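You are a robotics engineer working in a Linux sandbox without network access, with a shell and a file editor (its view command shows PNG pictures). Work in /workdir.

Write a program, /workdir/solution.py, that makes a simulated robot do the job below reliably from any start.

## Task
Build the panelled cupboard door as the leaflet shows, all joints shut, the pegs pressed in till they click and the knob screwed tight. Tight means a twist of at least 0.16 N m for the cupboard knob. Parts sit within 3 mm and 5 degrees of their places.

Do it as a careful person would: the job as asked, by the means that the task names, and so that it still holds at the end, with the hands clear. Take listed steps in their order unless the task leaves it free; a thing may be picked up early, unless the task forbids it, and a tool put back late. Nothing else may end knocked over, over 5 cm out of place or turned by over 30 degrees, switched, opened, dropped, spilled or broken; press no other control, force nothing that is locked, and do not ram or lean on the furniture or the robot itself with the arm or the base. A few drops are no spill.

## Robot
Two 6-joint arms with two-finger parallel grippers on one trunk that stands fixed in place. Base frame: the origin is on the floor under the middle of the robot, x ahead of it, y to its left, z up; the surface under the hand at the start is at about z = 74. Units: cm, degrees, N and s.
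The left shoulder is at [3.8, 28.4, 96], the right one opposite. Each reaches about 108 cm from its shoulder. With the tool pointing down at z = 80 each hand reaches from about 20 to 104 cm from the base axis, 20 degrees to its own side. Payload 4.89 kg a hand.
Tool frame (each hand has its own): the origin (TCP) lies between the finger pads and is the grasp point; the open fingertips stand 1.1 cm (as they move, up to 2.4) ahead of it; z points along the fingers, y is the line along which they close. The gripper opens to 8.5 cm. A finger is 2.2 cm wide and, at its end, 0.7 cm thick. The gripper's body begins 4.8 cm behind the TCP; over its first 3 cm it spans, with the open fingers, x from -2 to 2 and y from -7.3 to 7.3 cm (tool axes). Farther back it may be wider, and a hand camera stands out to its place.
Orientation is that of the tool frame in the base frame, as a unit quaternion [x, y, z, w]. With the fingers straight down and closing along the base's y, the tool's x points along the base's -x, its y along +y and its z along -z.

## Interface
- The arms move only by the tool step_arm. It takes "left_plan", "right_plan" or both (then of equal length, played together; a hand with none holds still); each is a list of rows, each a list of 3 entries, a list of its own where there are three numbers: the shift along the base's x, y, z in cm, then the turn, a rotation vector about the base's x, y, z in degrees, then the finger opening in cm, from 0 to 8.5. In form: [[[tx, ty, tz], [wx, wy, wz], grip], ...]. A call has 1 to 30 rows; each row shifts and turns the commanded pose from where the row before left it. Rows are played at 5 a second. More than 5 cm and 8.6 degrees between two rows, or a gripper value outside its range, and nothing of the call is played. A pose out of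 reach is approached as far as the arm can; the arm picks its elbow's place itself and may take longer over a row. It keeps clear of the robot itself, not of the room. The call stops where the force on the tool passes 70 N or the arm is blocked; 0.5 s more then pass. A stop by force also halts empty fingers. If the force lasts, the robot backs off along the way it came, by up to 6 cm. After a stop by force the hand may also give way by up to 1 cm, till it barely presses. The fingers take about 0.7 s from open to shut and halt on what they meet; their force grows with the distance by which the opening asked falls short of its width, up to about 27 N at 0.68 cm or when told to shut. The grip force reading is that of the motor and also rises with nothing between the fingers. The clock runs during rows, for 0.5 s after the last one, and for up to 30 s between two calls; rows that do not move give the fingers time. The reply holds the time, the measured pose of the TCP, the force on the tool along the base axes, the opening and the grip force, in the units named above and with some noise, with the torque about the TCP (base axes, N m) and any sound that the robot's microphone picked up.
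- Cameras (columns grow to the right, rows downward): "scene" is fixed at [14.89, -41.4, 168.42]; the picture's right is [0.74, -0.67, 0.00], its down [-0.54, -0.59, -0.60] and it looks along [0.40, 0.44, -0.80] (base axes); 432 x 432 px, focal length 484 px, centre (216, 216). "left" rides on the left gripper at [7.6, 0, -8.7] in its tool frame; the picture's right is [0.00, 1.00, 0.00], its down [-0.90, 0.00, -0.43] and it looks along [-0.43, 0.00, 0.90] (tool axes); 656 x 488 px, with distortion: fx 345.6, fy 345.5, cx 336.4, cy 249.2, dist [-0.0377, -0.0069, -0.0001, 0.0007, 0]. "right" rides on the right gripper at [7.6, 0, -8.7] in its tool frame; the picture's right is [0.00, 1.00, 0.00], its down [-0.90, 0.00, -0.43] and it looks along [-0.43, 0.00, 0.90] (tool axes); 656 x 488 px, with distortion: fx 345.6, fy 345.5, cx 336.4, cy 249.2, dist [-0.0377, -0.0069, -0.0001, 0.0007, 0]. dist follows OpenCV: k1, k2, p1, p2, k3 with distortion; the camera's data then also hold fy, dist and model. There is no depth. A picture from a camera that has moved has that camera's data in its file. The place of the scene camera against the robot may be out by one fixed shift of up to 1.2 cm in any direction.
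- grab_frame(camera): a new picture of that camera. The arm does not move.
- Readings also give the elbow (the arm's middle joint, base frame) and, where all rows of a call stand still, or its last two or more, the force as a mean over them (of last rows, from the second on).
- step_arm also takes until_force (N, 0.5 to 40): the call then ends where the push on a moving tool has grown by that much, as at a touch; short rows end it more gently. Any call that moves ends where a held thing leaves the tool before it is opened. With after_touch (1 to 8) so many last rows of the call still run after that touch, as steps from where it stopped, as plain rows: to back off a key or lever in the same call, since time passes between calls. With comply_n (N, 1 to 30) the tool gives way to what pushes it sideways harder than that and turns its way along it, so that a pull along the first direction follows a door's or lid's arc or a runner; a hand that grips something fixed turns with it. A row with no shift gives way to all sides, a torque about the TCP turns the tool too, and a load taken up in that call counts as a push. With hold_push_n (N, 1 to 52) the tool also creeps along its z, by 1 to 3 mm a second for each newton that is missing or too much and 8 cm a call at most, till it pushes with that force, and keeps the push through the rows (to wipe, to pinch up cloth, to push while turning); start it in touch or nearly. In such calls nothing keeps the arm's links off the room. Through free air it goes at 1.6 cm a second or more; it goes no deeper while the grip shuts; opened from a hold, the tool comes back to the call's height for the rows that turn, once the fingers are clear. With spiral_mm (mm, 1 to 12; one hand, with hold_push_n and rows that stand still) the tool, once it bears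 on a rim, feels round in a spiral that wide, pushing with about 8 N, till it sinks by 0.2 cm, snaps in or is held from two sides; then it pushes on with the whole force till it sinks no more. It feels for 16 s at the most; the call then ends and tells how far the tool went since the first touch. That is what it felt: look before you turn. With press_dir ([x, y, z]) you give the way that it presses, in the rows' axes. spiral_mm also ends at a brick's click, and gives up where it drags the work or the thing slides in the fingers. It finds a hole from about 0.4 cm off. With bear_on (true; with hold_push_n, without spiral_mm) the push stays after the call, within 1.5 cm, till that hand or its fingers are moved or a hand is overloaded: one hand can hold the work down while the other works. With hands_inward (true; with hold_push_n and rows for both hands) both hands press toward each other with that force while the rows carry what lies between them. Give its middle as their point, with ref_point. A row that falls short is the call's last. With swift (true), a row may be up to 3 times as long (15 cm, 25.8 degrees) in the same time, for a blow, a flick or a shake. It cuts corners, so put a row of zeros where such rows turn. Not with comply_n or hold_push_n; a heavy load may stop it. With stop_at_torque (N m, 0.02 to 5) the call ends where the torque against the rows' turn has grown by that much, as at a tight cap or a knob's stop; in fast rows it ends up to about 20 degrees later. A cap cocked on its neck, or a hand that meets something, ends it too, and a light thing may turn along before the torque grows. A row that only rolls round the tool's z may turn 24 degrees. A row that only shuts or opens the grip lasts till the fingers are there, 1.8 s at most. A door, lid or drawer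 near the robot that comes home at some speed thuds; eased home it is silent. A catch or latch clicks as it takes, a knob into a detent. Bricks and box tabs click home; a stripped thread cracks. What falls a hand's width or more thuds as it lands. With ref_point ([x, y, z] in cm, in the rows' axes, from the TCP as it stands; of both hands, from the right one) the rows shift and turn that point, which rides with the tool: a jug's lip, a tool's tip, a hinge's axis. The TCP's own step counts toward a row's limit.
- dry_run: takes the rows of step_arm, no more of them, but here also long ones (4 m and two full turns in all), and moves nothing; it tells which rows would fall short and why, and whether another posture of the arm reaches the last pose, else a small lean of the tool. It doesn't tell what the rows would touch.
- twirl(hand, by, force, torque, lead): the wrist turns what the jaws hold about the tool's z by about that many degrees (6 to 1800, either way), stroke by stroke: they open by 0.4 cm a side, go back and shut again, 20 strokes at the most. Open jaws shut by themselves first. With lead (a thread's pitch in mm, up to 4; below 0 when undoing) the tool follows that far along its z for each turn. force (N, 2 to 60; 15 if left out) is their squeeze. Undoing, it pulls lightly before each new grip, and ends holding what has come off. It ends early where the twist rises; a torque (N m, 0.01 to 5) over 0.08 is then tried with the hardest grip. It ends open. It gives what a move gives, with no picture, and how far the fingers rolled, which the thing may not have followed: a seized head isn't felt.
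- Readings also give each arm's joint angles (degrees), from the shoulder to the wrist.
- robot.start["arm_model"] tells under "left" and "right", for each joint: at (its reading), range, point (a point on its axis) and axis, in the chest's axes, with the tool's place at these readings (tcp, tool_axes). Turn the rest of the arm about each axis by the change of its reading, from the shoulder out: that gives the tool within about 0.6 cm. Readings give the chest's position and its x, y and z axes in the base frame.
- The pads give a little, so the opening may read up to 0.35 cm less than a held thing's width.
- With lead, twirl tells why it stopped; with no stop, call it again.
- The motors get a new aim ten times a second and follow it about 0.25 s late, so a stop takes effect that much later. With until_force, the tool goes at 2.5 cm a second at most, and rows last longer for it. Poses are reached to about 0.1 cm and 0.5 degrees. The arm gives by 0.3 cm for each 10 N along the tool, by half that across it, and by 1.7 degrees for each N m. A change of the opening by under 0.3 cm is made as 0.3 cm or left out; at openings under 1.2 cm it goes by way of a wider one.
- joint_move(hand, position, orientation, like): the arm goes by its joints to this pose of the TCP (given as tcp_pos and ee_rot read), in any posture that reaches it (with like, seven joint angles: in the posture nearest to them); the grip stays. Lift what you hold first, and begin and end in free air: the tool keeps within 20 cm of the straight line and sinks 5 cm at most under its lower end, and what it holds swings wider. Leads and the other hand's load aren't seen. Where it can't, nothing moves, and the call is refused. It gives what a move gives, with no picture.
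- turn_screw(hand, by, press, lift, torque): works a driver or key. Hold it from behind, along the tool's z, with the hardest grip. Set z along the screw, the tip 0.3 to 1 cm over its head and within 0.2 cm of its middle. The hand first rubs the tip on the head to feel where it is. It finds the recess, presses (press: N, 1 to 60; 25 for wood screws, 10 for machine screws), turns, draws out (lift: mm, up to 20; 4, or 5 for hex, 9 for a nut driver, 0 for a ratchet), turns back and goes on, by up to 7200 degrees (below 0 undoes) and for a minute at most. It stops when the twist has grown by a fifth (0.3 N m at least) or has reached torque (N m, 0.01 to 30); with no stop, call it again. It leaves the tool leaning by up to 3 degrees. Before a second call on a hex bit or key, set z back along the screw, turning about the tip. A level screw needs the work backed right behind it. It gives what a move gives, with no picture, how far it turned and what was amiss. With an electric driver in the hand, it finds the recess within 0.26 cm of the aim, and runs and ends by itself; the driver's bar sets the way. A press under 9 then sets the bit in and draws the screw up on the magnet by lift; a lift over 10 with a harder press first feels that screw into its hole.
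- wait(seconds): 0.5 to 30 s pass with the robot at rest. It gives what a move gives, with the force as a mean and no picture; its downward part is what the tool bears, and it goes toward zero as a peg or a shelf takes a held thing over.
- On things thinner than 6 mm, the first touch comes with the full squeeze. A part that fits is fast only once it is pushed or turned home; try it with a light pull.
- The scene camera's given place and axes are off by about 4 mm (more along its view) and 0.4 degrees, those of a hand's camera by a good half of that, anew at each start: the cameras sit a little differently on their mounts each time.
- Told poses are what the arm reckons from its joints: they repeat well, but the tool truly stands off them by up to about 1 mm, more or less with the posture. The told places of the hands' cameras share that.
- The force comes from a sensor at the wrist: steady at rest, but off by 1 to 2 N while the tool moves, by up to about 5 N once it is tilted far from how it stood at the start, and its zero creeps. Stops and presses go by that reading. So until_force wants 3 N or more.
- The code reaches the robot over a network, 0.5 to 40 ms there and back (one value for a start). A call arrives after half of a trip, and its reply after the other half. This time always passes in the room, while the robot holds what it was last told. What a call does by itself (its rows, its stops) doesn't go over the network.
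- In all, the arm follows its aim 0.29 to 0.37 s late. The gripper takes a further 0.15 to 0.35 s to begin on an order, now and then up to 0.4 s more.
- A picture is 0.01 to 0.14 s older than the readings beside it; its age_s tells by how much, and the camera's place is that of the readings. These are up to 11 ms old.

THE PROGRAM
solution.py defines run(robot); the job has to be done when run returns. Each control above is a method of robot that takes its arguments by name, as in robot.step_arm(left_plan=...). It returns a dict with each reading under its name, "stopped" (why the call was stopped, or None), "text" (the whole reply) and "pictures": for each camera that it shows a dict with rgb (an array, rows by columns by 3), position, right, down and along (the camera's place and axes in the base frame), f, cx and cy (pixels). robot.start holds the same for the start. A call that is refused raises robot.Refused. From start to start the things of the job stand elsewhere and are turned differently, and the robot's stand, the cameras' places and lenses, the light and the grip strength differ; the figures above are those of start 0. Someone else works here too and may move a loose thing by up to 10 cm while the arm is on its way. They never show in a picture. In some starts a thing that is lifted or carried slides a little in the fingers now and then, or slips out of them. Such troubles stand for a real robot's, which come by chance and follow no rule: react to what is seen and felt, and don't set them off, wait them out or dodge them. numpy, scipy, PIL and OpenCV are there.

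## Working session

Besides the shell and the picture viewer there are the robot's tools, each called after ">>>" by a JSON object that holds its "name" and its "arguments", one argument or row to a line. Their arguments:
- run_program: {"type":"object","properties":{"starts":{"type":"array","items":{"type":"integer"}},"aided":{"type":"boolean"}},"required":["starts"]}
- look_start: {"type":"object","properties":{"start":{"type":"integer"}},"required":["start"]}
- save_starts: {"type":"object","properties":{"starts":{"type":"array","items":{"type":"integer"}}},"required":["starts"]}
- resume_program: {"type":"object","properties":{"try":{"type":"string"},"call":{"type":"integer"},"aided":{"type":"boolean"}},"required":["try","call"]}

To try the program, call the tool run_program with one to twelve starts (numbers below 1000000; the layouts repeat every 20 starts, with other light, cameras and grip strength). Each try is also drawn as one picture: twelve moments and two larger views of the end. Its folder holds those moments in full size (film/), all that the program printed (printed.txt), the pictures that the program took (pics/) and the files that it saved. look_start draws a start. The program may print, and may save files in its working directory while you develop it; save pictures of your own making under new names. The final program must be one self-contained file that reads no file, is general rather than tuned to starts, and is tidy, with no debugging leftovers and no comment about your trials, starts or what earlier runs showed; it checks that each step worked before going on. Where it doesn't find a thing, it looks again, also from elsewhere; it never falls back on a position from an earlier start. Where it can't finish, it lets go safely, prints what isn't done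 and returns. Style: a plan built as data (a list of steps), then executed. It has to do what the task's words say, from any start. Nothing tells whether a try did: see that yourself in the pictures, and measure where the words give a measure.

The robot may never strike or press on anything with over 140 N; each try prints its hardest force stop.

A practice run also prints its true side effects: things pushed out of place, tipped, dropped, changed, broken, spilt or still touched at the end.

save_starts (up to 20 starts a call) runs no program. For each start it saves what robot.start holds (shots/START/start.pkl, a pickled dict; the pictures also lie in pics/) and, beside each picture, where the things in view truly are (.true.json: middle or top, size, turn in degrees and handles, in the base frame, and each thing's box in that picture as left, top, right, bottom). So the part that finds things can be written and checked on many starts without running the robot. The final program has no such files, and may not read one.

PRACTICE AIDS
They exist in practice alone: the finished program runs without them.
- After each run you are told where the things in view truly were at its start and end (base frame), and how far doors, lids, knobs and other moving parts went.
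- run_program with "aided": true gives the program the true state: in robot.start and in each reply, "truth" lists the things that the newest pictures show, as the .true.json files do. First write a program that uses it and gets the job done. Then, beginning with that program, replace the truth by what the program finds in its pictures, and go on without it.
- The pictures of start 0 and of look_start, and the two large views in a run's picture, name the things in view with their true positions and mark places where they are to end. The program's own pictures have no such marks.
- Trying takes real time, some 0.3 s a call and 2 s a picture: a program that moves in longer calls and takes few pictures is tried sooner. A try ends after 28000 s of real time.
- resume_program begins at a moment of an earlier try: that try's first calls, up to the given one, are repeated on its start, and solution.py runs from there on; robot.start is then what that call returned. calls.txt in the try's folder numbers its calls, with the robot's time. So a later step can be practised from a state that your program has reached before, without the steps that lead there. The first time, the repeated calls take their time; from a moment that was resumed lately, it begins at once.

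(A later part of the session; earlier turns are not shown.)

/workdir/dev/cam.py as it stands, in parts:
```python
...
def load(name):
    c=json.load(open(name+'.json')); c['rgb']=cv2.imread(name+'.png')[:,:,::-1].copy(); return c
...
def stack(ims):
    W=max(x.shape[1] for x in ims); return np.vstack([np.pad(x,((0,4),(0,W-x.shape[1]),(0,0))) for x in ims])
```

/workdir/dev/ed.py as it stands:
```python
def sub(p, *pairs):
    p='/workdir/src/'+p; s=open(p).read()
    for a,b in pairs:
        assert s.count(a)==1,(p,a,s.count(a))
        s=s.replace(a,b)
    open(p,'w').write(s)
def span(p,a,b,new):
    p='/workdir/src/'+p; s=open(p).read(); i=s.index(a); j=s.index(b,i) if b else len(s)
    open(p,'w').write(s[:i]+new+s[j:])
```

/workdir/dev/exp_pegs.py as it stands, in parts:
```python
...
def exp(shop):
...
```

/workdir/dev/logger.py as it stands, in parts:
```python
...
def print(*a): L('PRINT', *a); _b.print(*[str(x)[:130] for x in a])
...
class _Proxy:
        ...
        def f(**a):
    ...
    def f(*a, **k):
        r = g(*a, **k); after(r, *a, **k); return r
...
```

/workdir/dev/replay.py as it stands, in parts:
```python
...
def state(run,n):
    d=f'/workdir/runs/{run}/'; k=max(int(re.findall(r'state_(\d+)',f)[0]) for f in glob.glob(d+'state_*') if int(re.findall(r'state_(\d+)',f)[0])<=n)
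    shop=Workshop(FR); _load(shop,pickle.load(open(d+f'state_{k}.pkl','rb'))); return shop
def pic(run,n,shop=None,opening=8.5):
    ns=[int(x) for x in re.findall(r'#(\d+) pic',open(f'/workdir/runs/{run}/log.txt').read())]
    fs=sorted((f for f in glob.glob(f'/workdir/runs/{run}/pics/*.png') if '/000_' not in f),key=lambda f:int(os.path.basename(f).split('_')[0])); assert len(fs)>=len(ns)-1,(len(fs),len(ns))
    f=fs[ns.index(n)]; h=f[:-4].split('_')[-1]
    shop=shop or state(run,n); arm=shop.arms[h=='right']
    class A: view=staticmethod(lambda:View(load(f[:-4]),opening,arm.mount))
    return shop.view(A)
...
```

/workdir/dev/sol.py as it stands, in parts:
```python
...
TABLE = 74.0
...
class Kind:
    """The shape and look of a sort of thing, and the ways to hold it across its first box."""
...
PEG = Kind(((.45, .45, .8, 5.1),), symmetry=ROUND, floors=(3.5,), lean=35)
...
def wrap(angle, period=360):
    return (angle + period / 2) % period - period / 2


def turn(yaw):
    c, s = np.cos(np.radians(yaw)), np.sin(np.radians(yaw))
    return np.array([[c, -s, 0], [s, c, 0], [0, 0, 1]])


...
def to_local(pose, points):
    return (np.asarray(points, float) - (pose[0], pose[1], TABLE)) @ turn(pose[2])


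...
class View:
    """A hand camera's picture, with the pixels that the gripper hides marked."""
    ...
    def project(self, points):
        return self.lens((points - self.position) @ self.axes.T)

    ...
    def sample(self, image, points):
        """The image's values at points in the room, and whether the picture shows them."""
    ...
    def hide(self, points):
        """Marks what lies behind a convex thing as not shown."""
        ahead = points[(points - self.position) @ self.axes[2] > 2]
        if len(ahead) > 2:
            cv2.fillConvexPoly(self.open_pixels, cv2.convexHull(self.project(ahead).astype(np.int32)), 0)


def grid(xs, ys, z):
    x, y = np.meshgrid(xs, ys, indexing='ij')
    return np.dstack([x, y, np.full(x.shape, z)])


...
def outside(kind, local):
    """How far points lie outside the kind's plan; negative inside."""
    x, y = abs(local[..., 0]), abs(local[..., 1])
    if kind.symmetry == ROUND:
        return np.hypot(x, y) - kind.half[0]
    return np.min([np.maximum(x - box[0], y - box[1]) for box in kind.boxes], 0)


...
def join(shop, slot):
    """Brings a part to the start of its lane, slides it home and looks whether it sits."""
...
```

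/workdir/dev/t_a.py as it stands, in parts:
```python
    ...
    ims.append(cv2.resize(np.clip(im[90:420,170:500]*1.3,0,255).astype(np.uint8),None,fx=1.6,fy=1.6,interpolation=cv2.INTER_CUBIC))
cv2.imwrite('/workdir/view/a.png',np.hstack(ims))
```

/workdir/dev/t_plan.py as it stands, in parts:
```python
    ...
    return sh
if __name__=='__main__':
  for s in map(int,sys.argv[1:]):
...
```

```bash
cd /workdir; for r in runs/02[3-9]_* runs/030_*; do echo $r; grep -E "DROP|PEG|TROUBLE" $r/log.txt | cut -c8-150; done; grep RAW runs/023*/log.txt
```

```text
runs/023_start40
DROP 1 5
DROP 5 9
DROP 2 14
DROP 12 14
PEG [71.3, -14.0, 76.9] -99.0 0 [-10.55, -21.43, 2.9] [3.61, 1.92, 2.9]
PEG [67.8, -9.9, 74.5] -176.0 90 [-14.04, -17.32, 0.5] [7.12, 6.0, 0.5]
PEG [74.8, 10.4, 76.2] -90.0 90 [-7.01, 2.96, 2.2] [28.25, 2.18, 2.2]
PEG [75.3, -13.5, 78.1] -87.0 0 [-6.55, -20.94, 4.1] [4.71, -1.96, 4.1]
PEG [73.5, -15.3, 78.1] -83.0 0 [-8.35, -22.73, 4.1] [2.66, -0.46, 4.1]
PEG [73.7, -21.7, 76.9] -99.0 0 [-8.16, -29.13, 2.9] [-3.64, -1.63, 2.9]
runs/024_start41
DROP 7 11
DROP 3 6
DROP -1 10
DROP 1 4
PEG [66.6, 12.5, 78.9] -30.0 0 [-20.02, -3.39, 4.9] [-18.0, 6.97, 4.9]
PEG [66.4, -4.8, 78.2] -43.0 0 [-20.21, -20.69, 4.2] [-2.12, 0.11, 4.2]
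PEG [67.3, -10.8, 77.0] -50.0 11 [-19.31, -26.69, 3.0] [3.77, -1.38, 3.0]
PEG [67.5, -2.7, 76.9] -68.0 0 [-19.12, -18.59, 2.9] [-3.63, 1.93, 2.9]
PEG [79.1, -1.4, 74.5] -72.0 90 [-7.52, -17.29, 0.5] [-0.35, 13.14, 0.5]
PEG [73.8, -3.7, 74.5] -34.0 90 [-12.82, -19.59, 0.5] [-0.28, 7.36, 0.5]
runs/025_start42
DROP 5 7
DROP -1 14
DROP 3 5
DROP 0 14
PEG [69.0, -22.3, 76.9] -111.0 0 [-2.82, -22.24, 2.9] [3.68, 1.89, 2.9]
PEG [55.0, -16.1, 74.5] -88.0 90 [-16.8, -15.99, 0.5] [3.91, 17.2, 0.5]
PEG [66.5, -28.5, 76.5] -176.0 90 [-5.34, -28.43, 2.5] [-3.0, 1.76, 2.5]
PEG [71.6, -24.4, 76.5] -178.0 90 [-0.23, -24.35, 2.5] [2.76, -1.33, 2.5]
PEG [70.1, -24.2, 76.5] 180.0 90 [-1.73, -24.14, 2.5] [2.36, 0.13, 2.5]
PEG [69.5, -30.3, 76.9] -113.0 0 [-2.35, -30.24, 2.9] [-3.49, -1.7, 2.9]
runs/026_start43
DROP 2 7
TROUBLE stopped in row 4 (right hand): the held thing left the tool; the commanded pose is now the measured one
DROP 5 15
DROP 5 9
PEG [77.3, -15.2, 74.5] -102.0 90 [-4.29, -16.56, 0.5] [-13.49, -0.13, 0.5]
PEG [76.2, -24.8, 77.0] -84.0 14 [-5.4, -26.16, 3.0] [-3.94, -1.64, 3.0]
PEG [76.0, -28.4, 76.9] -80.0 21 [-5.6, -29.76, 2.9] [-0.36, -2.0, 2.9]
PEG [68.9, -18.4, 74.5] -157.0 90 [-12.69, -19.75, 0.5] [-10.65, -8.66, 0.5]
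PEG [78.4, -18.5, 74.5] -162.0 90 [-3.19, -19.86, 0.5] [-10.14, 0.83, 0.5]
PEG [80.1, -32.2, 76.9] -88.0 0 [-1.5, -33.56, 2.9] [3.62, 1.94, 2.9]
runs/027_start44
DROP -1 5
DROP 11 13
DROP 0 7
DROP 4 15
PEG [69.1, -7.1, 74.5] 75.0 90 [-12.69, -16.71, 0.5] [-8.82, -0.99, 0.5]
PEG [70.5, -14.2, 78.1] -79.0 0 [-11.29, -23.81, 4.1] [-1.64, -0.14, 4.1]
PEG [68.8, -8.7, 74.5] 94.0 90 [-12.99, -18.31, 0.5] [-7.25, -1.41, 0.5]
PEG [72.2, -12.1, 76.9] -88.0 0 [-9.59, -21.71, 2.9] [-3.6, 1.72, 2.9]
PEG [77.8, 10.8, 77.2] -172.0 90 [-4.0, 1.19, 3.2] [-26.0, 9.07, 3.2]
PEG [72.7, -19.3, 76.9] -86.0 0 [-9.08, -28.91, 2.9] [3.62, 1.66, 2.9]
runs/028_start45
DROP 2 6
DROP 6 14
DROP 6 7
DROP 3 11
PEG [55.8, -23.6, 74.5] 15.0 90 [-15.98, -20.89, 0.5] [-9.22, 0.37, 0.5]
PEG [60.7, -28.2, 78.1] -68.0 0 [-11.09, -25.5, 4.1] [-2.64, 1.73, 4.1]
PEG [61.4, -35.3, 76.9] -55.0 0 [-10.39, -32.6, 2.9] [3.57, -1.79, 2.9]
PEG [60.3, -27.4, 76.9] -53.0 0 [-11.48, -24.7, 2.9] [-3.52, 1.86, 2.9]
PEG [61.4, -22.7, 74.5] 24.0 90 [-10.38, -20.0, 0.5] [-6.73, 5.47, 0.5]
PEG [69.9, -20.0, 75.3] 101.0 61 [-1.88, -17.31, 1.3] [-4.04, 13.97, 1.3]
runs/029_start52
TROUBLE stopped in row 4 (right hand): the held thing left the tool; the commanded pose is now the measured one
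DROP 9 13
DROP 4 5
DROP 7 10
PEG [82.0, -17.3, 76.9] -104.0 0 [-9.85, -20.16, 2.9] [3.65, 1.92, 2.9]
PEG [85.5, -18.2, 76.9] -97.0 0 [-6.35, -21.05, 2.9] [3.67, -1.69, 2.9]
PEG [82.3, -15.0, 74.4] 77.0 90 [-9.55, -17.86, 0.4] [5.95, 2.22, 0.4]
PEG [76.7, 1.5, 77.1] 1.0 90 [-15.18, -1.37, 3.1] [20.49, 11.82, 3.1]
PEG [85.4, -8.1, 78.9] -73.0 0 [-6.46, -10.95, 4.9] [13.41, 0.97, 4.9]
PEG [83.7, -25.2, 76.9] -105.0 0 [-8.13, -28.05, 2.9] [-3.56, -1.72, 2.9]
runs/030_start58
DROP 5 8
TROUBLE the fingers met something on their way down to the peg
DROP 8 15
DROP -1 12
PEG [76.0, -27.1, 76.9] -125.0 0 [-0.88, -29.29, 2.9] [3.56, -1.79, 2.9]
PEG [73.5, -24.9, 76.9] -133.0 21 [-3.37, -27.08, 2.9] [3.91, 1.52, 2.9]
PEG [62.4, -16.7, 74.5] -139.0 90 [-14.45, -18.85, 0.5] [4.17, 15.32, 0.5]
PEG [69.3, -28.5, 78.2] -139.0 0 [-7.58, -30.67, 4.2] [-1.46, 2.86, 4.2]
PEG [74.2, -11.8, 77.1] -171.0 90 [-2.63, -13.98, 3.1] [15.0, 8.53, 3.1]
PEG [71.8, -33.0, 76.9] -125.0 0 [-5.1, -35.18, 2.9] [-3.68, -1.78, 2.9]
 705.7 RAW {'name': 'joint peg', 'centre': [71.3, -14.0, 76.9], 'size': [0.9, 0.9, 4.3], 'yaw': -99.0, 'tilt': 0, 'foot_top_z': [74.8, 79.1]}
```

```bash
cd /workdir && cat > dev/t_pegdata.py <<'E'
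from replay import *
import ast
RUNS={'023_start40':354,'024_start41':300,'025_start42':320,'026_start43':320,'027_start44':316,'028_start45':272,'029_start52':326,'030_start58':265}
def data(run):
    """shop, survey views, [(truth, close views)], [(hover view, truths)]"""
    shop=state('022_'+run[4:],RUNS[run]); lines=open(f'/workdir/runs/{run}/log.txt').read().split('\n')
    fs=sorted((f for f in glob.glob(f'/workdir/runs/{run}/pics/*.png') if '/000_' not in f),key=lambda f:int(os.path.basename(f).split('_')[0]))
    npic=sum(' pic ' in l for l in lines); fs=fs[-npic:]; k=-1; survey=[]; pegs=[]; hov=[]
    def view(f):
        arm=shop.arms[f[:-4].endswith('right')]
        class A: view=staticmethod(lambda:View(load(f[:-4]),8.5,arm.mount))
        return shop.view(A)
    for l in lines:
        if ' pic ' in l: k+=1
        if 'TRUTH survey' in l: v=view(fs[k]); v.hide(shop.leaflet.points); survey.append(v)
        if 'TRUTH hover' in l: hov.append((view(fs[k]),ast.literal_eval(l[l.index('[('):])))
        if ' PEG ' in l:
            m=re.search(r'PEG (\[.*?\]) (\S+) (\S+)',l); pegs.append(((np.array(ast.literal_eval(m[1])),float(m[2]),float(m[3])),[]))
        if 'TRUTH close' in l: pegs[-1][1].append(view(fs[k]))
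        m=re.search(r'measure (hinge stile|knob stile|peg block|knob) .* -> (\[.*?\])',l)
        if m and (m[1]=='knob' or not survey):
            next(t for t in shop.things if t.name==m[1]).place=np.array(ast.literal_eval(m[2]))
    return shop,survey,pegs,hov
if __name__=='__main__':
    ims=[]
    for run in RUNS:
        shop,survey,pegs,hov=data(run)
        for (c,yaw,tilt),views in pegs:
            if tilt==0 and c[2]<77: continue
            v=views[len(views)//2]; u=v.project(c[None])[0]
            im=cv2.resize(cv2.getRectSubPix(v.rgb[:,:,::-1].astype(np.uint8),(120,120),tuple(map(float,u))),(200,200),interpolation=cv2.INTER_CUBIC)
            cv2.putText(im,f'{run[9:]} t{tilt:.0f} z{c[2]-74:.1f} n{len(views)}',(2,12),0,.45,(0,160,0),2); ims.append(im)
    ims+=[ims[0]*0]*(-len(ims)%8)
    cv2.imwrite('/workdir/view/a.png',np.vstack([np.hstack(ims[i:i+8]) for i in range(0,len(ims),8)]))
E
cd dev && python3 t_pegdata.py
```

```text
(no output)
```

View /workdir/view/a.png

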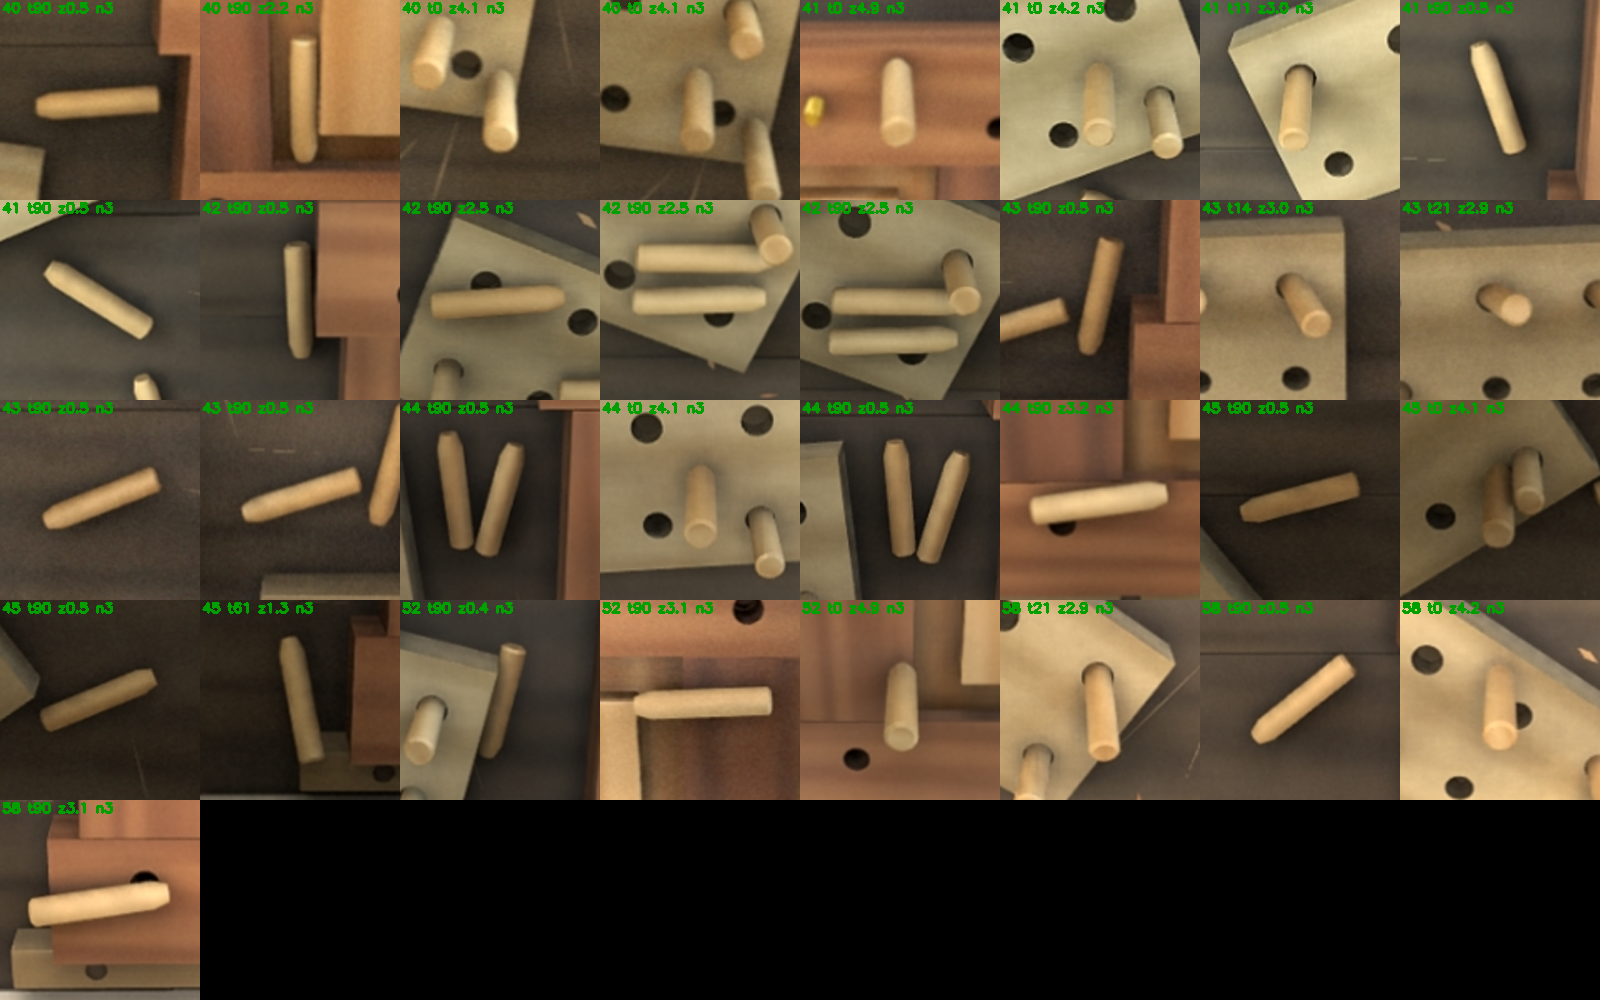

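```bash
cd /workdir/dev && cat > pegfit.py <<'E'
from sol import *

# along the axis from the middle toward the head, radius, and the angle round the outline from one flank
PEG_OUTLINE = np.array([(s, r, a) for s, r in ((-2, .3), (-1.8, .36), (-1.3, .45), (-.5, .45), (.3, .45), (1.1, .45), (1.9, .45)) for a in (0, 180)]
                       + [(2.12, .42, a) for a in (45, 90, 135)] + [(-2.15, .25, -90)])


def unit(vectors):
    return vectors / (np.linalg.norm(vectors, axis=-1, keepdims=True) + 1e-9)

K=dict(px=1.2,soft=.2,col=(.8,.1,.22),spread=(.5,.08,.08),wc=.3,wt=1)
def peg_scores(views, pegs):
    middles, axes = pegs[:, None, 0], pegs[:, None, 1]
    along, radius, angle = PEG_OUTLINE.T[..., None]
    c, s = np.cos(np.radians(angle)), np.sin(np.radians(angle))
    total = count = 0
    for view in views:
        rays = middles - view.position
        pixel = K['px'] * np.linalg.norm(rays, axis=-1, keepdims=True) / view.focal[0]
        rays = unit(rays)
        side = unit(np.cross(axes, rays))
        ahead = np.cross(rays, side)
        cores = middles + axes * along
        points = cores + radius * (c * side + s * ahead * abs((axes * rays).sum(-1, keepdims=True)))

        def change(way):
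            first, second = (view.sample(view.log, points + way * pixel * sign)[0] for sign in (1, -1))
            return np.tanh(np.linalg.norm(first - second, axis=-1) / K['soft'])

        tint, shown = view.sample(view.tint, middles + axes * along * .85)
        like = np.exp(-.5 * (((tint - K['col']) / K['spread']) ** 2).sum(-1))
        total = total + ((change(c * side + s * ahead) - K['wt'] * change(c * ahead - s * side)) * like ** K['wc']) * shown
        count = count + shown
    scores = total / (count + .3)
    return scores.mean(1) - scores.std(1) / 2


def fit_peg(views, pegs):
    random = np.random.default_rng(0)
    for spread in (.25, .15, .1, .06, .04, .02):
        best = pegs[np.argsort(peg_scores(views, pegs))[-30:]]
        pegs = np.repeat(best, 50, 0) + random.normal(0, spread, (1500, 2, 3)) * [[1], [.5]]
        pegs[::2, 1] *= -1
        pegs[:, 1] = unit(pegs[:, 1])
    scores = peg_scores(views, pegs)
    return scores.max(), pegs[scores.argmax()]


def resting_pegs(places, solids, step=15):
    def surface(points):
        tops = [top * (outside(Kind(((x, y),)), to_local(pose, points)) < 0) for kind, pose in solids for x, y, _, top in kind.boxes]
        return points * (1, 1, 0) + np.outer(TABLE + np.max(tops, 0), (0, 0, 1))
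    up = np.array([0, 0, 1.])
    pegs = [np.stack([surface(places) + h * up, 0 * places + up], 1) for h in (2.15, .95)]
    for yaw in range(0, 180, step):
        way = turn(yaw)[:, 0]
        pegs.append(np.stack([surface(places) + .45 * up, 0 * places + way], 1))
    return np.vstack(pegs)
E
cat > t_pegfit.py <<'E'
from t_pegdata import *
from pegfit import *
import time
D=pickle.load(open('/tmp/pegdata.pkl','rb')) if os.path.exists('/tmp/pegdata.pkl') else None
if D is None:
    D={}
    for run in RUNS:
        shop,survey,pegs,hov=data(run)
        D[run]=([(t.kind,t.pose) for t in shop.things],shop.table,survey,pegs,hov,shop.leaflet.points)
    pickle.dump(D,open('/tmp/pegdata.pkl','wb'))
if __name__=='__main__':
  ims=[]
  for run,(solids,table,survey,pegs,hov,lf) in D.items():
    for (c,yaw,tilt),views in pegs:
        t0=time.time()
        places=grid(*(np.arange(-1.2,1.21,.2)+c[:2,None]+.33),TABLE).reshape(-1,3)
        sc,p=fit_peg(views,resting_pegs(places,solids))
        tint=np.median(np.vstack([v.sample(v.tint,p[0]+p[1]*np.array([[0],[.7],[1.4]]))[0] for v in views]),0)
        print(run[9:],f'tilt {tilt:3.0f} z{c[2]-74:.1f} score {sc:.2f} err',p[0]-c,f'tilt {np.degrees(np.arccos(p[1,2])):.0f} yaw {np.degrees(np.arctan2(p[1,1],p[1,0])):.0f}',tint,f'{time.time()-t0:.1f}s')
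        if tilt==0 and c[2]<77: continue
        v=views[1]; u=v.project(c[None])[0]
        im=cv2.resize(cv2.getRectSubPix(v.rgb[:,:,::-1].astype(np.uint8),(120,120),tuple(map(float,u))),(180,180),interpolation=cv2.INTER_CUBIC)
        for s,col in ((-2.15,(0,0,255)),(2.15,(0,255,0))): cv2.circle(im,tuple(int(x) for x in (v.project((p[0]+s*p[1])[None])[0]-u+60)*1.5),2,col,-1)
        ims.append(im)
  ims+=[ims[0]*0]*(-len(ims)%9)
  cv2.imwrite('/workdir/view/a.png',np.vstack([np.hstack(ims[i:i+9]) for i in range(0,len(ims),9)]))
E
OMP_NUM_THREADS=1 python3 t_pegfit.py
```

```text
bash:  6774 Killed                     OMP_NUM_THREADS=1 python3 t_pegfit.py
```

View /workdir/view/a.png

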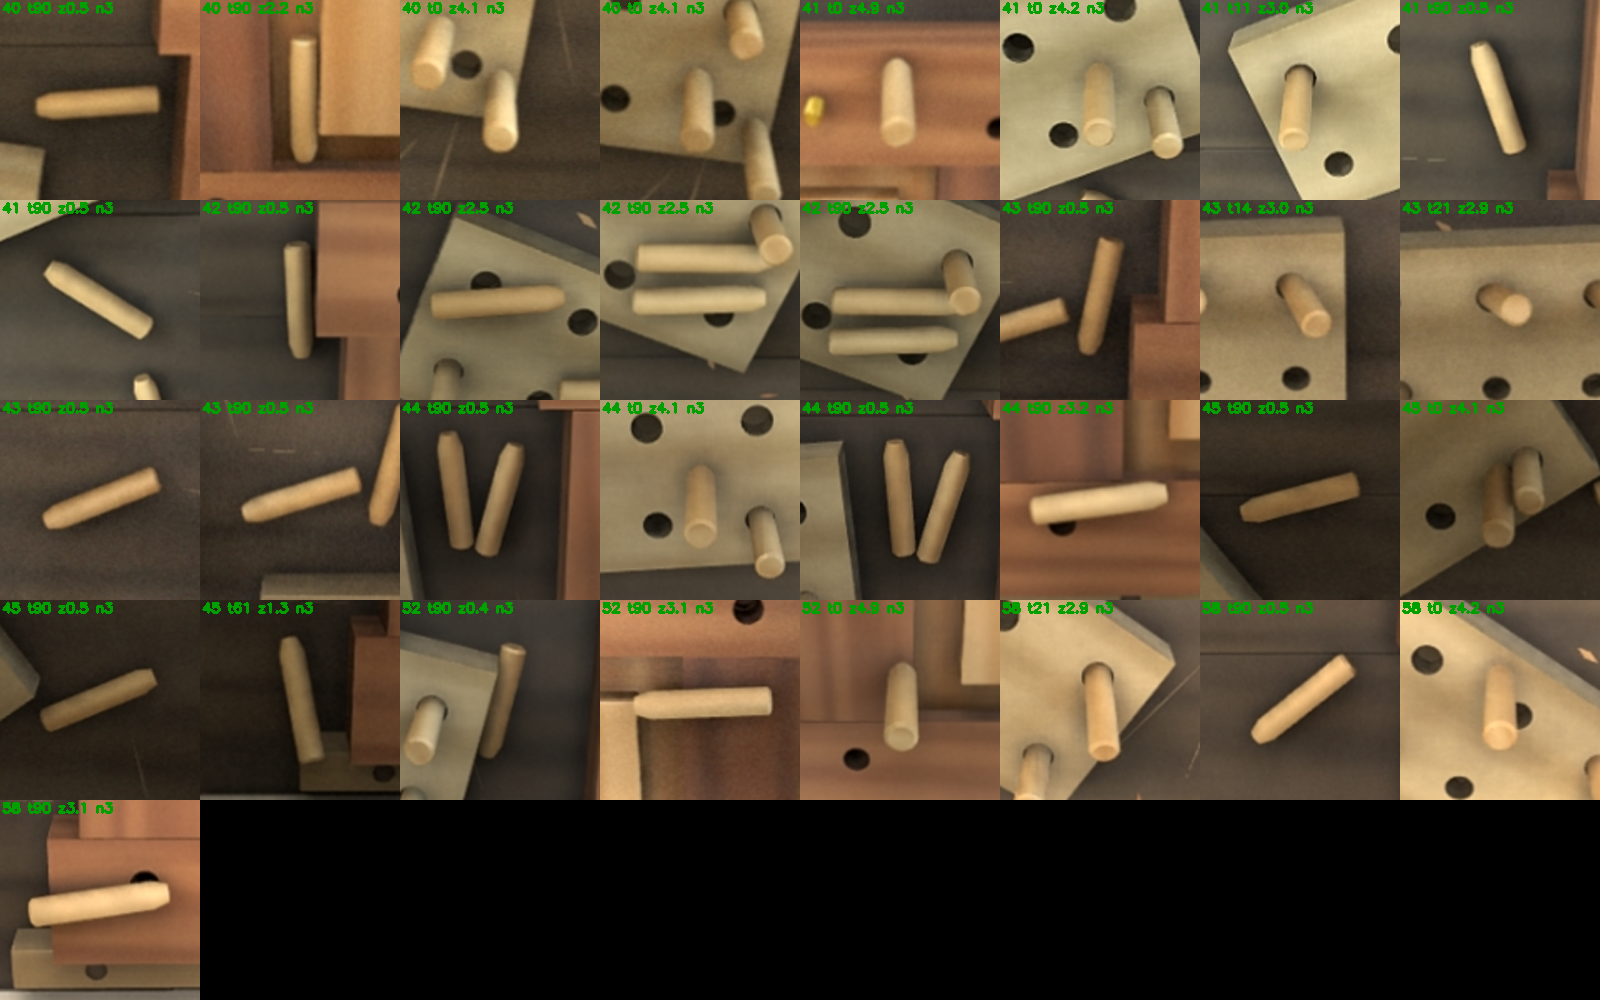

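```bash
cd /workdir/dev && rm -f /tmp/pegdata.pkl && python3 - <<'E'
s=open('t_pegfit.py').read()
a=s.index("D=pickle"); b=s.index("if __name__")
s=s[:a]+'''def runs(names=RUNS):
    for run in names:
        shop,survey,pegs,hov=data(run)
        yield run,([(t.kind,t.pose) for t in shop.things],shop.table,survey,pegs,hov,shop.leaflet.points)
'''+s[b:].replace("D.items()","runs()")
open('t_pegfit.py','w').write(s)
E
free -m | head -2; OMP_NUM_THREADS=1 python3 t_pegfit.py
```

```text
               total        used        free      shared  buff/cache   available
Mem:            3984         265        3806          13          73        3719
40 tilt   0 z2.9 score 0.19 err [ 0.22 -0.11  0.33] tilt 178 yaw -50 [0.61 0.05 0.19] 0.4s
40 tilt  90 z0.5 score 0.49 err [ 0.05 -0.25  0.18] tilt 98 yaw -84 [0.57 0.06 0.22] 0.3s
40 tilt  90 z2.2 score 0.42 err [0.14 0.11 0.15] tilt 93 yaw 2 [0.56 0.09 0.27] 0.3s
40 tilt   0 z4.1 score 0.18 err [0.13 0.03 0.27] tilt 179 yaw -124 [ 0.78 -0.02  0.07] 0.3s
40 tilt   0 z4.1 score 0.21 err [ 0.12 -0.05  0.05] tilt 1 yaw 129 [0.71 0.02 0.11] 0.3s
40 tilt   0 z2.9 score 0.18 err [ 0.13 -0.03  0.57] tilt 176 yaw 6 [0.65 0.01 0.12] 0.3s
41 tilt   0 z4.9 score 0.38 err [-0.08 -0.05  0.23] tilt 178 yaw -162 [0.42 0.05 0.16] 0.3s
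41 tilt   0 z4.2 score 0.29 err [-0.03 -0.05  0.15] tilt 180 yaw 62 [0.4  0.09 0.25] 0.3s
41 tilt  11 z3.0 score 0.24 err [ 0.25 -0.13  0.21] tilt 178 yaw 133 [0.33 0.08 0.23] 0.3s
41 tilt   0 z2.9 score 0.20 err [ 0.05 -0.    0.46] tilt 176 yaw 75 [0.32 0.01 0.11] 0.3s
41 tilt  90 z0.5 score 0.52 err [-0.1  -0.12  0.11] tilt 90 yaw -163 [0.77 0.06 0.17] 0.3s
41 tilt  90 z0.5 score 0.47 err [-0.07 -0.14  0.12] tilt 92 yaw -123 [0.65 0.07 0.19] 0.3s
42 tilt   0 z2.9 score 0.47 err [ 1.19 -2.01 -0.35] tilt 93 yaw -92 [0.7  0.06 0.19] 0.3s
42 tilt  90 z0.5 score 0.43 err [ 0.1  -0.1   0.22] tilt 93 yaw 3 [0.44 0.09 0.22] 0.3s
42 tilt  90 z2.5 score 0.48 err [ 0.02 -0.08  0.08] tilt 90 yaw -87 [0.64 0.09 0.25] 0.3s
42 tilt  90 z2.5 score 0.46 err [-1.47  0.22  0.01] tilt 95 yaw 89 [0.79 0.05 0.17] 0.3s
42 tilt  90 z2.5 score 0.47 err [ 0.06 -0.06  0.16] tilt 91 yaw -91 [0.74 0.06 0.19] 0.3s
42 tilt   0 z2.9 score 0.24 err [ 0.03 -0.04  0.63] tilt 176 yaw 22 [0.42 0.09 0.18] 0.3s
43 tilt  90 z0.5 score 0.44 err [-0.05 -0.09  0.09] tilt 88 yaw -12 [0.49 0.12 0.28] 0.3s
43 tilt  14 z3.0 score 0.20 err [0.01 0.15 0.32] tilt 169 yaw -71 [0.27 0.09 0.24] 0.3s
43 tilt  21 z2.9 score 0.14 err [-1.22  1.31 -0.61] tilt 82 yaw -87 [0.5  0.01 0.15] 0.3s
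43 tilt  90 z0.5 score 0.55 err [-0.03 -0.13  0.12] tilt 92 yaw -66 [0.76 0.06 0.19] 0.3s
43 tilt  90 z0.5 score 0.51 err [-0.14 -0.13  0.19] tilt 94 yaw -70 [0.68 0.06 0.21] 0.3s
43 tilt   0 z2.9 score 0.21 err [ 0.04 -0.07  0.4 ] tilt 175 yaw -35 [0.36 0.07 0.2 ] 0.3s
44 tilt  90 z0.5 score 0.49 err [-0.05 -0.02  0.06] tilt 90 yaw 165 [0.63 0.07 0.22] 0.3s
44 tilt   0 z4.1 score 0.29 err [ 0.04  0.01 -0.07] tilt 0 yaw -157 [0.55 0.06 0.23] 0.3s
44 tilt  90 z0.5 score 0.52 err [-0.07 -0.    0.04] tilt 91 yaw -175 [0.45 0.13 0.25] 0.3s
44 tilt   0 z2.9 score 0.19 err [0.06 0.03 0.09] tilt 2 yaw 171 [0.64 0.02 0.14] 0.3s
44 tilt  90 z3.2 score 0.47 err [0.02 0.   0.08] tilt 91 yaw 97 [0.84 0.02 0.14] 0.3s
44 tilt   0 z2.9 score 0.24 err [ 0.16 -0.03  0.2 ] tilt 177 yaw -0 [0.39 0.07 0.19] 0.3s
45 tilt  90 z0.5 score 0.44 err [-0.09 -0.15  0.24] tilt 92 yaw -74 [0.53 0.11 0.27] 0.3s
45 tilt   0 z4.1 score 0.23 err [-0.07 -0.01  0.15] tilt 2 yaw -169 [0.43 0.09 0.23] 0.3s
45 tilt   0 z2.9 score 0.19 err [-0.11 -0.06  0.68] tilt 178 yaw -84 [0.21 0.11 0.27] 0.3s
45 tilt   0 z2.9 score 0.22 err [ 0.38 -0.9   1.22] tilt 3 yaw 119 [0.31 0.09 0.26] 0.3s
45 tilt  90 z0.5 score 0.45 err [-0.11  0.03  0.16] tilt 92 yaw 113 [0.76 0.05 0.19] 0.3s
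45 tilt  61 z1.3 score 0.34 err [-0.13  0.01 -0.22] tilt 118 yaw -166 [0.77 0.04 0.15] 0.3s
52 tilt   0 z2.9 score 0.19 err [ 0.08 -0.12  0.42] tilt 178 yaw -22 [0.35 0.06 0.21] 0.3s
52 tilt   0 z2.9 score 0.16 err [ 1.06  0.05 -0.75] tilt 174 yaw -9 [0.38 0.   0.14] 0.3s
52 tilt  90 z0.4 score 0.28 err [ 0.02 -0.01  0.32] tilt 87 yaw -12 [0.07 0.12 0.24] 0.3s
52 tilt  90 z3.1 score 0.47 err [0.11 0.03 0.01] tilt 96 yaw -87 [0.63 0.07 0.2 ] 0.3s
52 tilt   0 z4.9 score 0.38 err [-0.03  0.06  0.31] tilt 179 yaw 131 [0.33 0.09 0.24] 0.3s
52 tilt   0 z2.9 score 0.20 err [-0.03  0.04  0.77] tilt 176 yaw -26 [0.41 0.03 0.17] 0.3s
58 tilt   0 z2.9 score 0.20 err [0.07 0.12 0.59] tilt 175 yaw 26 [0.35 0.04 0.18] 0.3s
58 tilt  21 z2.9 score 0.21 err [ 0.64  0.04 -0.03] tilt 176 yaw -141 [0.12 0.03 0.15] 0.3s
58 tilt  90 z0.5 score 0.55 err [ 0.06 -0.05  0.17] tilt 94 yaw -48 [0.68 0.09 0.19] 0.3s
58 tilt   0 z4.2 score 0.29 err [ 0.02 -0.01  0.33] tilt 179 yaw 41 [0.29 0.07 0.21] 0.3s
58 tilt  90 z3.1 score 0.45 err [0.   0.02 0.2 ] tilt 90 yaw 99 [0.87 0.06 0.13] 0.3s
58 tilt   0 z2.9 score 0.24 err [0.06 0.17 0.53] tilt 176 yaw 34 [0.28 0.07 0.18] 0.3s
```

View /workdir/view/a.png

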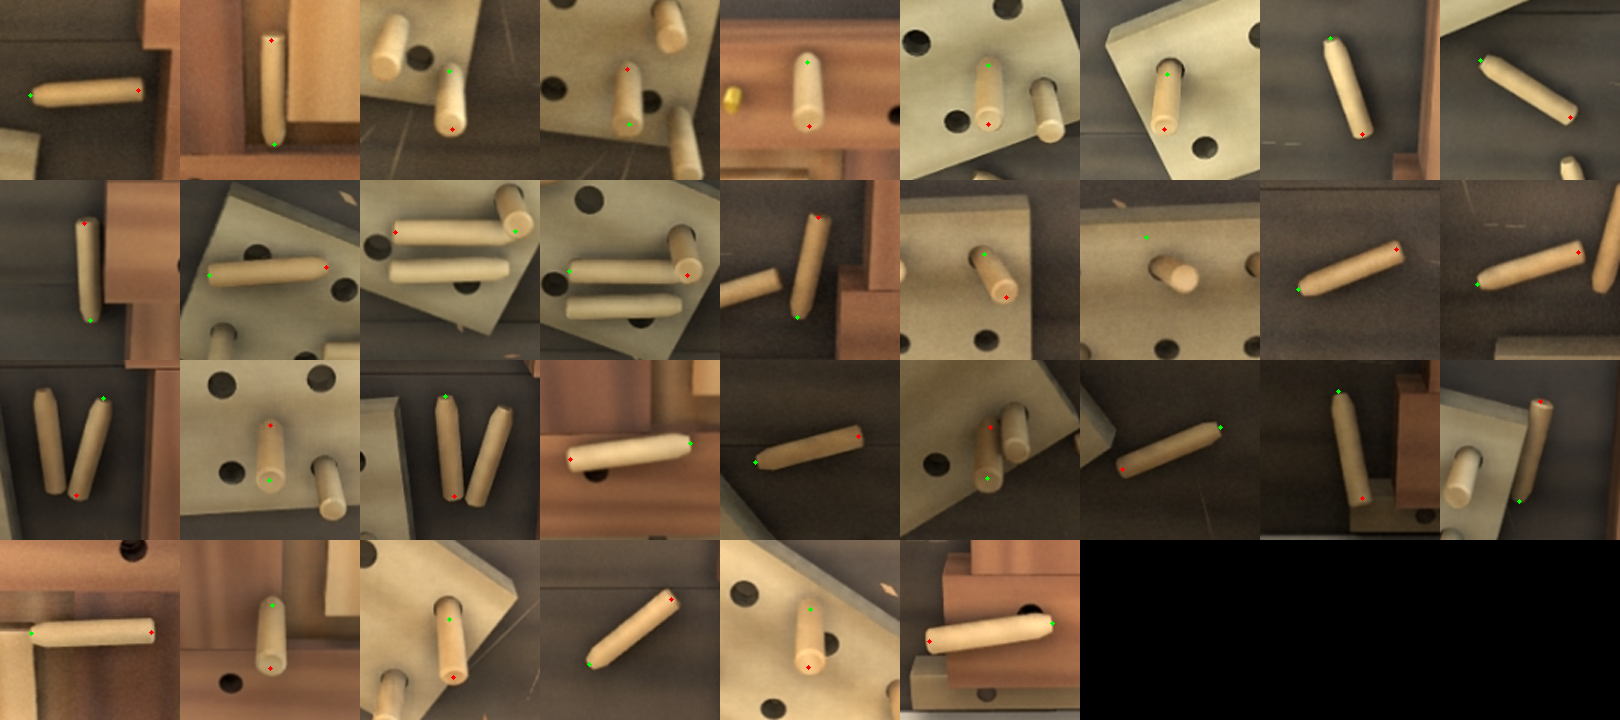

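```bash
cd /workdir/dev && cat > t_a.py <<'E'
from t_pegfit import *
ims=[]
for run,(solids,table,survey,pegs,hov,lf) in runs(['024_start41','027_start44','026_start43']):
    for (c,yaw,tilt),views in pegs:
        if tilt!=90 or c[2]>75: continue
        a=turn(yaw+90)[:,0]; v=min(views,key=lambda v:abs(unit(c-v.position)@a)); r=unit(c-v.position); side=unit(np.cross(a,r))
        P=c+np.arange(-2.6,2.6,.01)[None,:,None]*a+np.arange(-.8,.8,.01)[:,None,None]*side
        im=np.clip(v.sample(v.rgb,P)[0][...,::-1]*1.3,0,255).astype(np.uint8).copy()
        for x in range(10,520,50): im[::8,x]=(0,255,0)
        for y in (35,80,125): im[y,::8]=(0,255,0)
        ims.append(im)
cv2.imwrite('/workdir/view/a.png',np.vstack([np.hstack(ims[i:i+2]) for i in range(0,6,2)]))
E
OMP_NUM_THREADS=1 python3 t_a.py
```

```text
(no output)
```

View /workdir/view/a.png

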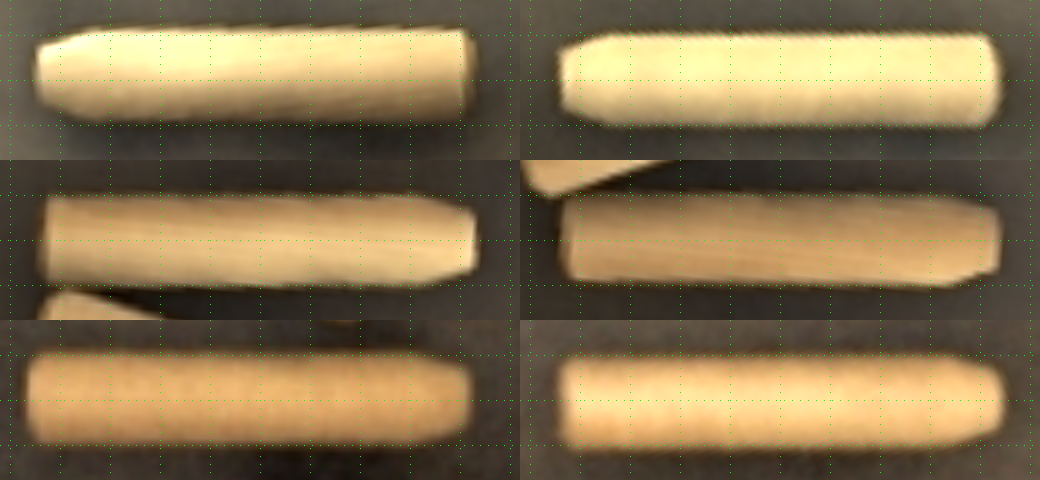

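```bash
cd /workdir/dev && python3 - <<'E'
from ed import *
s=open('pegfit.py').read()
a=s.index("PEG_OUTLINE ="); b=s.index("def unit")
s=s[:a]+'''PEG_OUTLINE = np.array([(s, .45, a) for s in (-1.3, -.5, .3, 1, 1.6, 2) for a in (0, 180)] + [(2.15, .44, a) for a in (50, 89.9, 130)]
                       + [(-2, .33, -20), (-2, .33, 200), (-2.15, .27, -89.9)])


'''+s[b:]
s=s.replace("""        points = cores + radius * (c * side + s * ahead * abs((axes * rays).sum(-1, keepdims=True)))
""","""        squash = (axes * rays).sum(-1, keepdims=True) ** 2
        points = cores + radius * (c * side + s * squash * ahead) / np.sqrt(c * c + s * s * squash + 1e-4)
""").replace("89.9","90")
s=s.replace("""        pegs[::2, 1] *= -1
""","""        pegs[::2, 1] *= np.where(pegs[::2, 1, 2:] < .6, -1, 1)
""")
s=s.replace("K=dict(px=1.2,soft=.2,col=(.8,.1,.22),spread=(.5,.08,.08),wc=.3,wt=1)","K=dict(px=1.2,soft=.12,col=(.55,.07,.2),spread=(.4,.06,.08),wc=.3,wt=.3,ws=.5)").replace("scores.std(1) / 2","scores.std(1) * K['ws']")
open('pegfit.py','w').write(s)
E
cat > t_pegvar.py <<'E'
from t_pegfit import *
import pegfit
V=eval(sys.argv[1]); K0=dict(K); R={i:[] for i in range(len(V))}
for run,(solids,table,survey,pegs,hov,lf) in runs():
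    for (c,yaw,tilt),views in pegs:
        others=[p[0][0] for p in pegs if p[0][0] is not c]
        places=grid(*(np.arange(-1.2,1.21,.2)+c[:2,None]+.33),TABLE).reshape(-1,3)
        if min(np.linalg.norm((o-c)[:2]) for o in others)<2.5: continue
        for i,v in enumerate(V):
            K.update(K0); K.update(v)
            sc,p=fit_peg(views,resting_pegs(places,solids)); t=np.degrees(np.arccos(p[1,2]))
            R[i].append((tilt,c[2]-74,sc,*(p[0]-c),t-tilt,np.degrees(np.arctan2(p[1,1],p[1,0])),int(run[9:])))
for i,v in enumerate(V):
    r=np.array(R[i]); print(v)
    for name,m in (('lying',r[:,0]>45),('stand',(r[:,0]<45)&(r[:,1]>3.5)),('hole',(r[:,0]<45)&(r[:,1]<3.5))):
        q=r[m]; print(f'  {name} n{len(q)} score min {q[:,2].min():.2f} med {np.median(q[:,2]):.2f} xy max {np.hypot(q[:,3],q[:,4]).max():.2f} med {np.median(np.hypot(q[:,3],q[:,4])):.2f} z {q[:,5].min():.2f}..{q[:,5].max():.2f} tilt {np.sort(abs(q[:,6]))[-4:]}', ''.join('+-'[int(abs(wrap(x))>90)] for x in q[:,7]) if name=='lying' else '')
if len(sys.argv)>2: print(r)
E
OMP_NUM_THREADS=1 python3 t_pegvar.py "[{},dict(wt=0),dict(wt=.7),dict(soft=.2),dict(soft=.07),dict(px=.8),dict(px=1.7),dict(ws=0),dict(wc=0),dict(wc=1)]"
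```

```text
{}
  lying n16 score min 0.59 med 0.70 xy max 0.22 med 0.12 z -0.31..0.25 tilt [2.93 3.25 5.97 9.  ] --++++---+-++--+
  stand n6 score min 0.39 med 0.56 xy max 0.73 med 0.15 z -0.79..0.43 tilt [ 1.64  2.19  2.46 11.57] 
  hole n15 score min 0.41 med 0.51 xy max 0.54 med 0.09 z 0.05..0.42 tilt [ 3.76  4.12  9.46 15.86] 
{'wt': 0}
  lying n16 score min 0.71 med 0.83 xy max 0.24 med 0.11 z -0.18..0.54 tilt [5.22 5.27 5.82 9.76] --++++--++-++--+
  stand n6 score min 0.52 med 0.66 xy max 0.77 med 0.15 z -0.78..0.22 tilt [ 1.82  1.85  1.9  19.05] 
  hole n15 score min 0.53 med 0.63 xy max 0.98 med 0.10 z 0.05..0.54 tilt [ 5.79  9.66 15.19 27.99] 
{'wt': 0.7}
  lying n16 score min 0.42 med 0.55 xy max 0.19 med 0.14 z -0.16..0.28 tilt [4.75 4.94 6.24 6.34] --++++---+-++--+
  stand n6 score min 0.26 med 0.45 xy max 0.54 med 0.09 z -0.91..0.09 tilt [1.88 2.05 3.08 4.16] 
  hole n15 score min 0.29 med 0.34 xy max 0.48 med 0.10 z 0.02..0.46 tilt [ 4.32  9.18  9.41 11.37] 
{'soft': 0.2}
  lying n16 score min 0.58 med 0.73 xy max 0.21 med 0.11 z -0.18..0.23 tilt [3.67 3.79 3.9  4.06] --++++---+-++--+
  stand n6 score min 0.34 med 0.47 xy max 0.75 med 0.13 z -0.80..0.26 tilt [ 0.79  1.76  1.89 19.12] 
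  hole n15 score min 0.37 med 0.45 xy max 0.23 med 0.06 z 0.08..0.42 tilt [2.68 4.2  4.38 4.95] 
{'soft': 0.07}
  lying n16 score min 0.58 med 0.68 xy max 0.41 med 0.15 z -0.13..0.50 tilt [3.96 5.   6.57 8.94] --++++---+-++--+
  stand n6 score min 0.45 med 0.59 xy max 0.75 med 0.19 z -0.54..0.38 tilt [ 1.86  2.46  5.2  11.48] 
  hole n15 score min 0.45 med 0.53 xy max 0.54 med 0.12 z -0.01..0.41 tilt [ 8.45  8.84  9.54 15.71] 
{'px': 0.8}
  lying n16 score min 0.58 med 0.72 xy max 0.18 med 0.11 z -0.06..0.21 tilt [2.76 2.77 5.67 5.74] --++++---+-++--+
  stand n6 score min 0.35 med 0.51 xy max 0.74 med 0.09 z -0.09..0.43 tilt [ 0.71  2.03  2.12 19.3 ] 
  hole n15 score min 0.39 med 0.47 xy max 0.55 med 0.09 z 0.06..0.38 tilt [ 2.92  3.41  9.12 16.31] 
{'px': 1.7}
  lying n16 score min 0.58 med 0.69 xy max 0.29 med 0.14 z -0.20..0.43 tilt [ 5.42  5.62  8.1  52.5 ] --++++---+-+---+
  stand n6 score min 0.43 med 0.59 xy max 0.76 med 0.18 z -0.80..0.36 tilt [ 1.57  2.42  2.55 11.55] 
  hole n15 score min 0.45 med 0.52 xy max 0.94 med 0.10 z -0.01..0.47 tilt [ 8.37  8.44 15.48 25.53] 
{'ws': 0}
  lying n16 score min 0.63 med 0.73 xy max 0.22 med 0.14 z -0.13..0.25 tilt [3.43 3.44 4.56 7.69] --++++---+-++--+
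  stand n6 score min 0.44 med 0.61 xy max 0.75 med 0.16 z -0.12..0.37 tilt [ 1.56  2.33  4.78 19.9 ] 
  hole n15 score min 0.46 med 0.56 xy max 0.52 med 0.11 z 0.02..0.40 tilt [ 3.85  3.94  9.87 15.51] 
{'wc': 0}
  lying n16 score min 0.65 med 0.77 xy max 0.19 med 0.13 z -0.27..0.25 tilt [3.23 3.45 5.89 5.96] --++++---+-++--+
  stand n6 score min 0.64 med 0.70 xy max 0.15 med 0.10 z -0.19..0.05 tilt [1.8  2.06 2.11 2.58] 
  hole n15 score min 0.62 med 0.65 xy max 0.15 med 0.09 z 0.03..0.36 tilt [3.55 3.86 3.91 4.16] 
{'wc': 1}
  lying n16 score min 0.38 med 0.60 xy max 0.45 med 0.16 z -0.01..0.53 tilt [ 5.74  6.57 10.8  46.87] --++-+---+++---+
  stand n6 score min 0.28 med 0.44 xy max 0.70 med 0.19 z -0.09..0.83 tilt [ 1.9   2.16  9.75 18.12] 
  hole n15 score min 0.25 med 0.38 xy max 0.91 med 0.11 z -0.20..0.76 tilt [18.59 23.22 26.8  27.51] 
```

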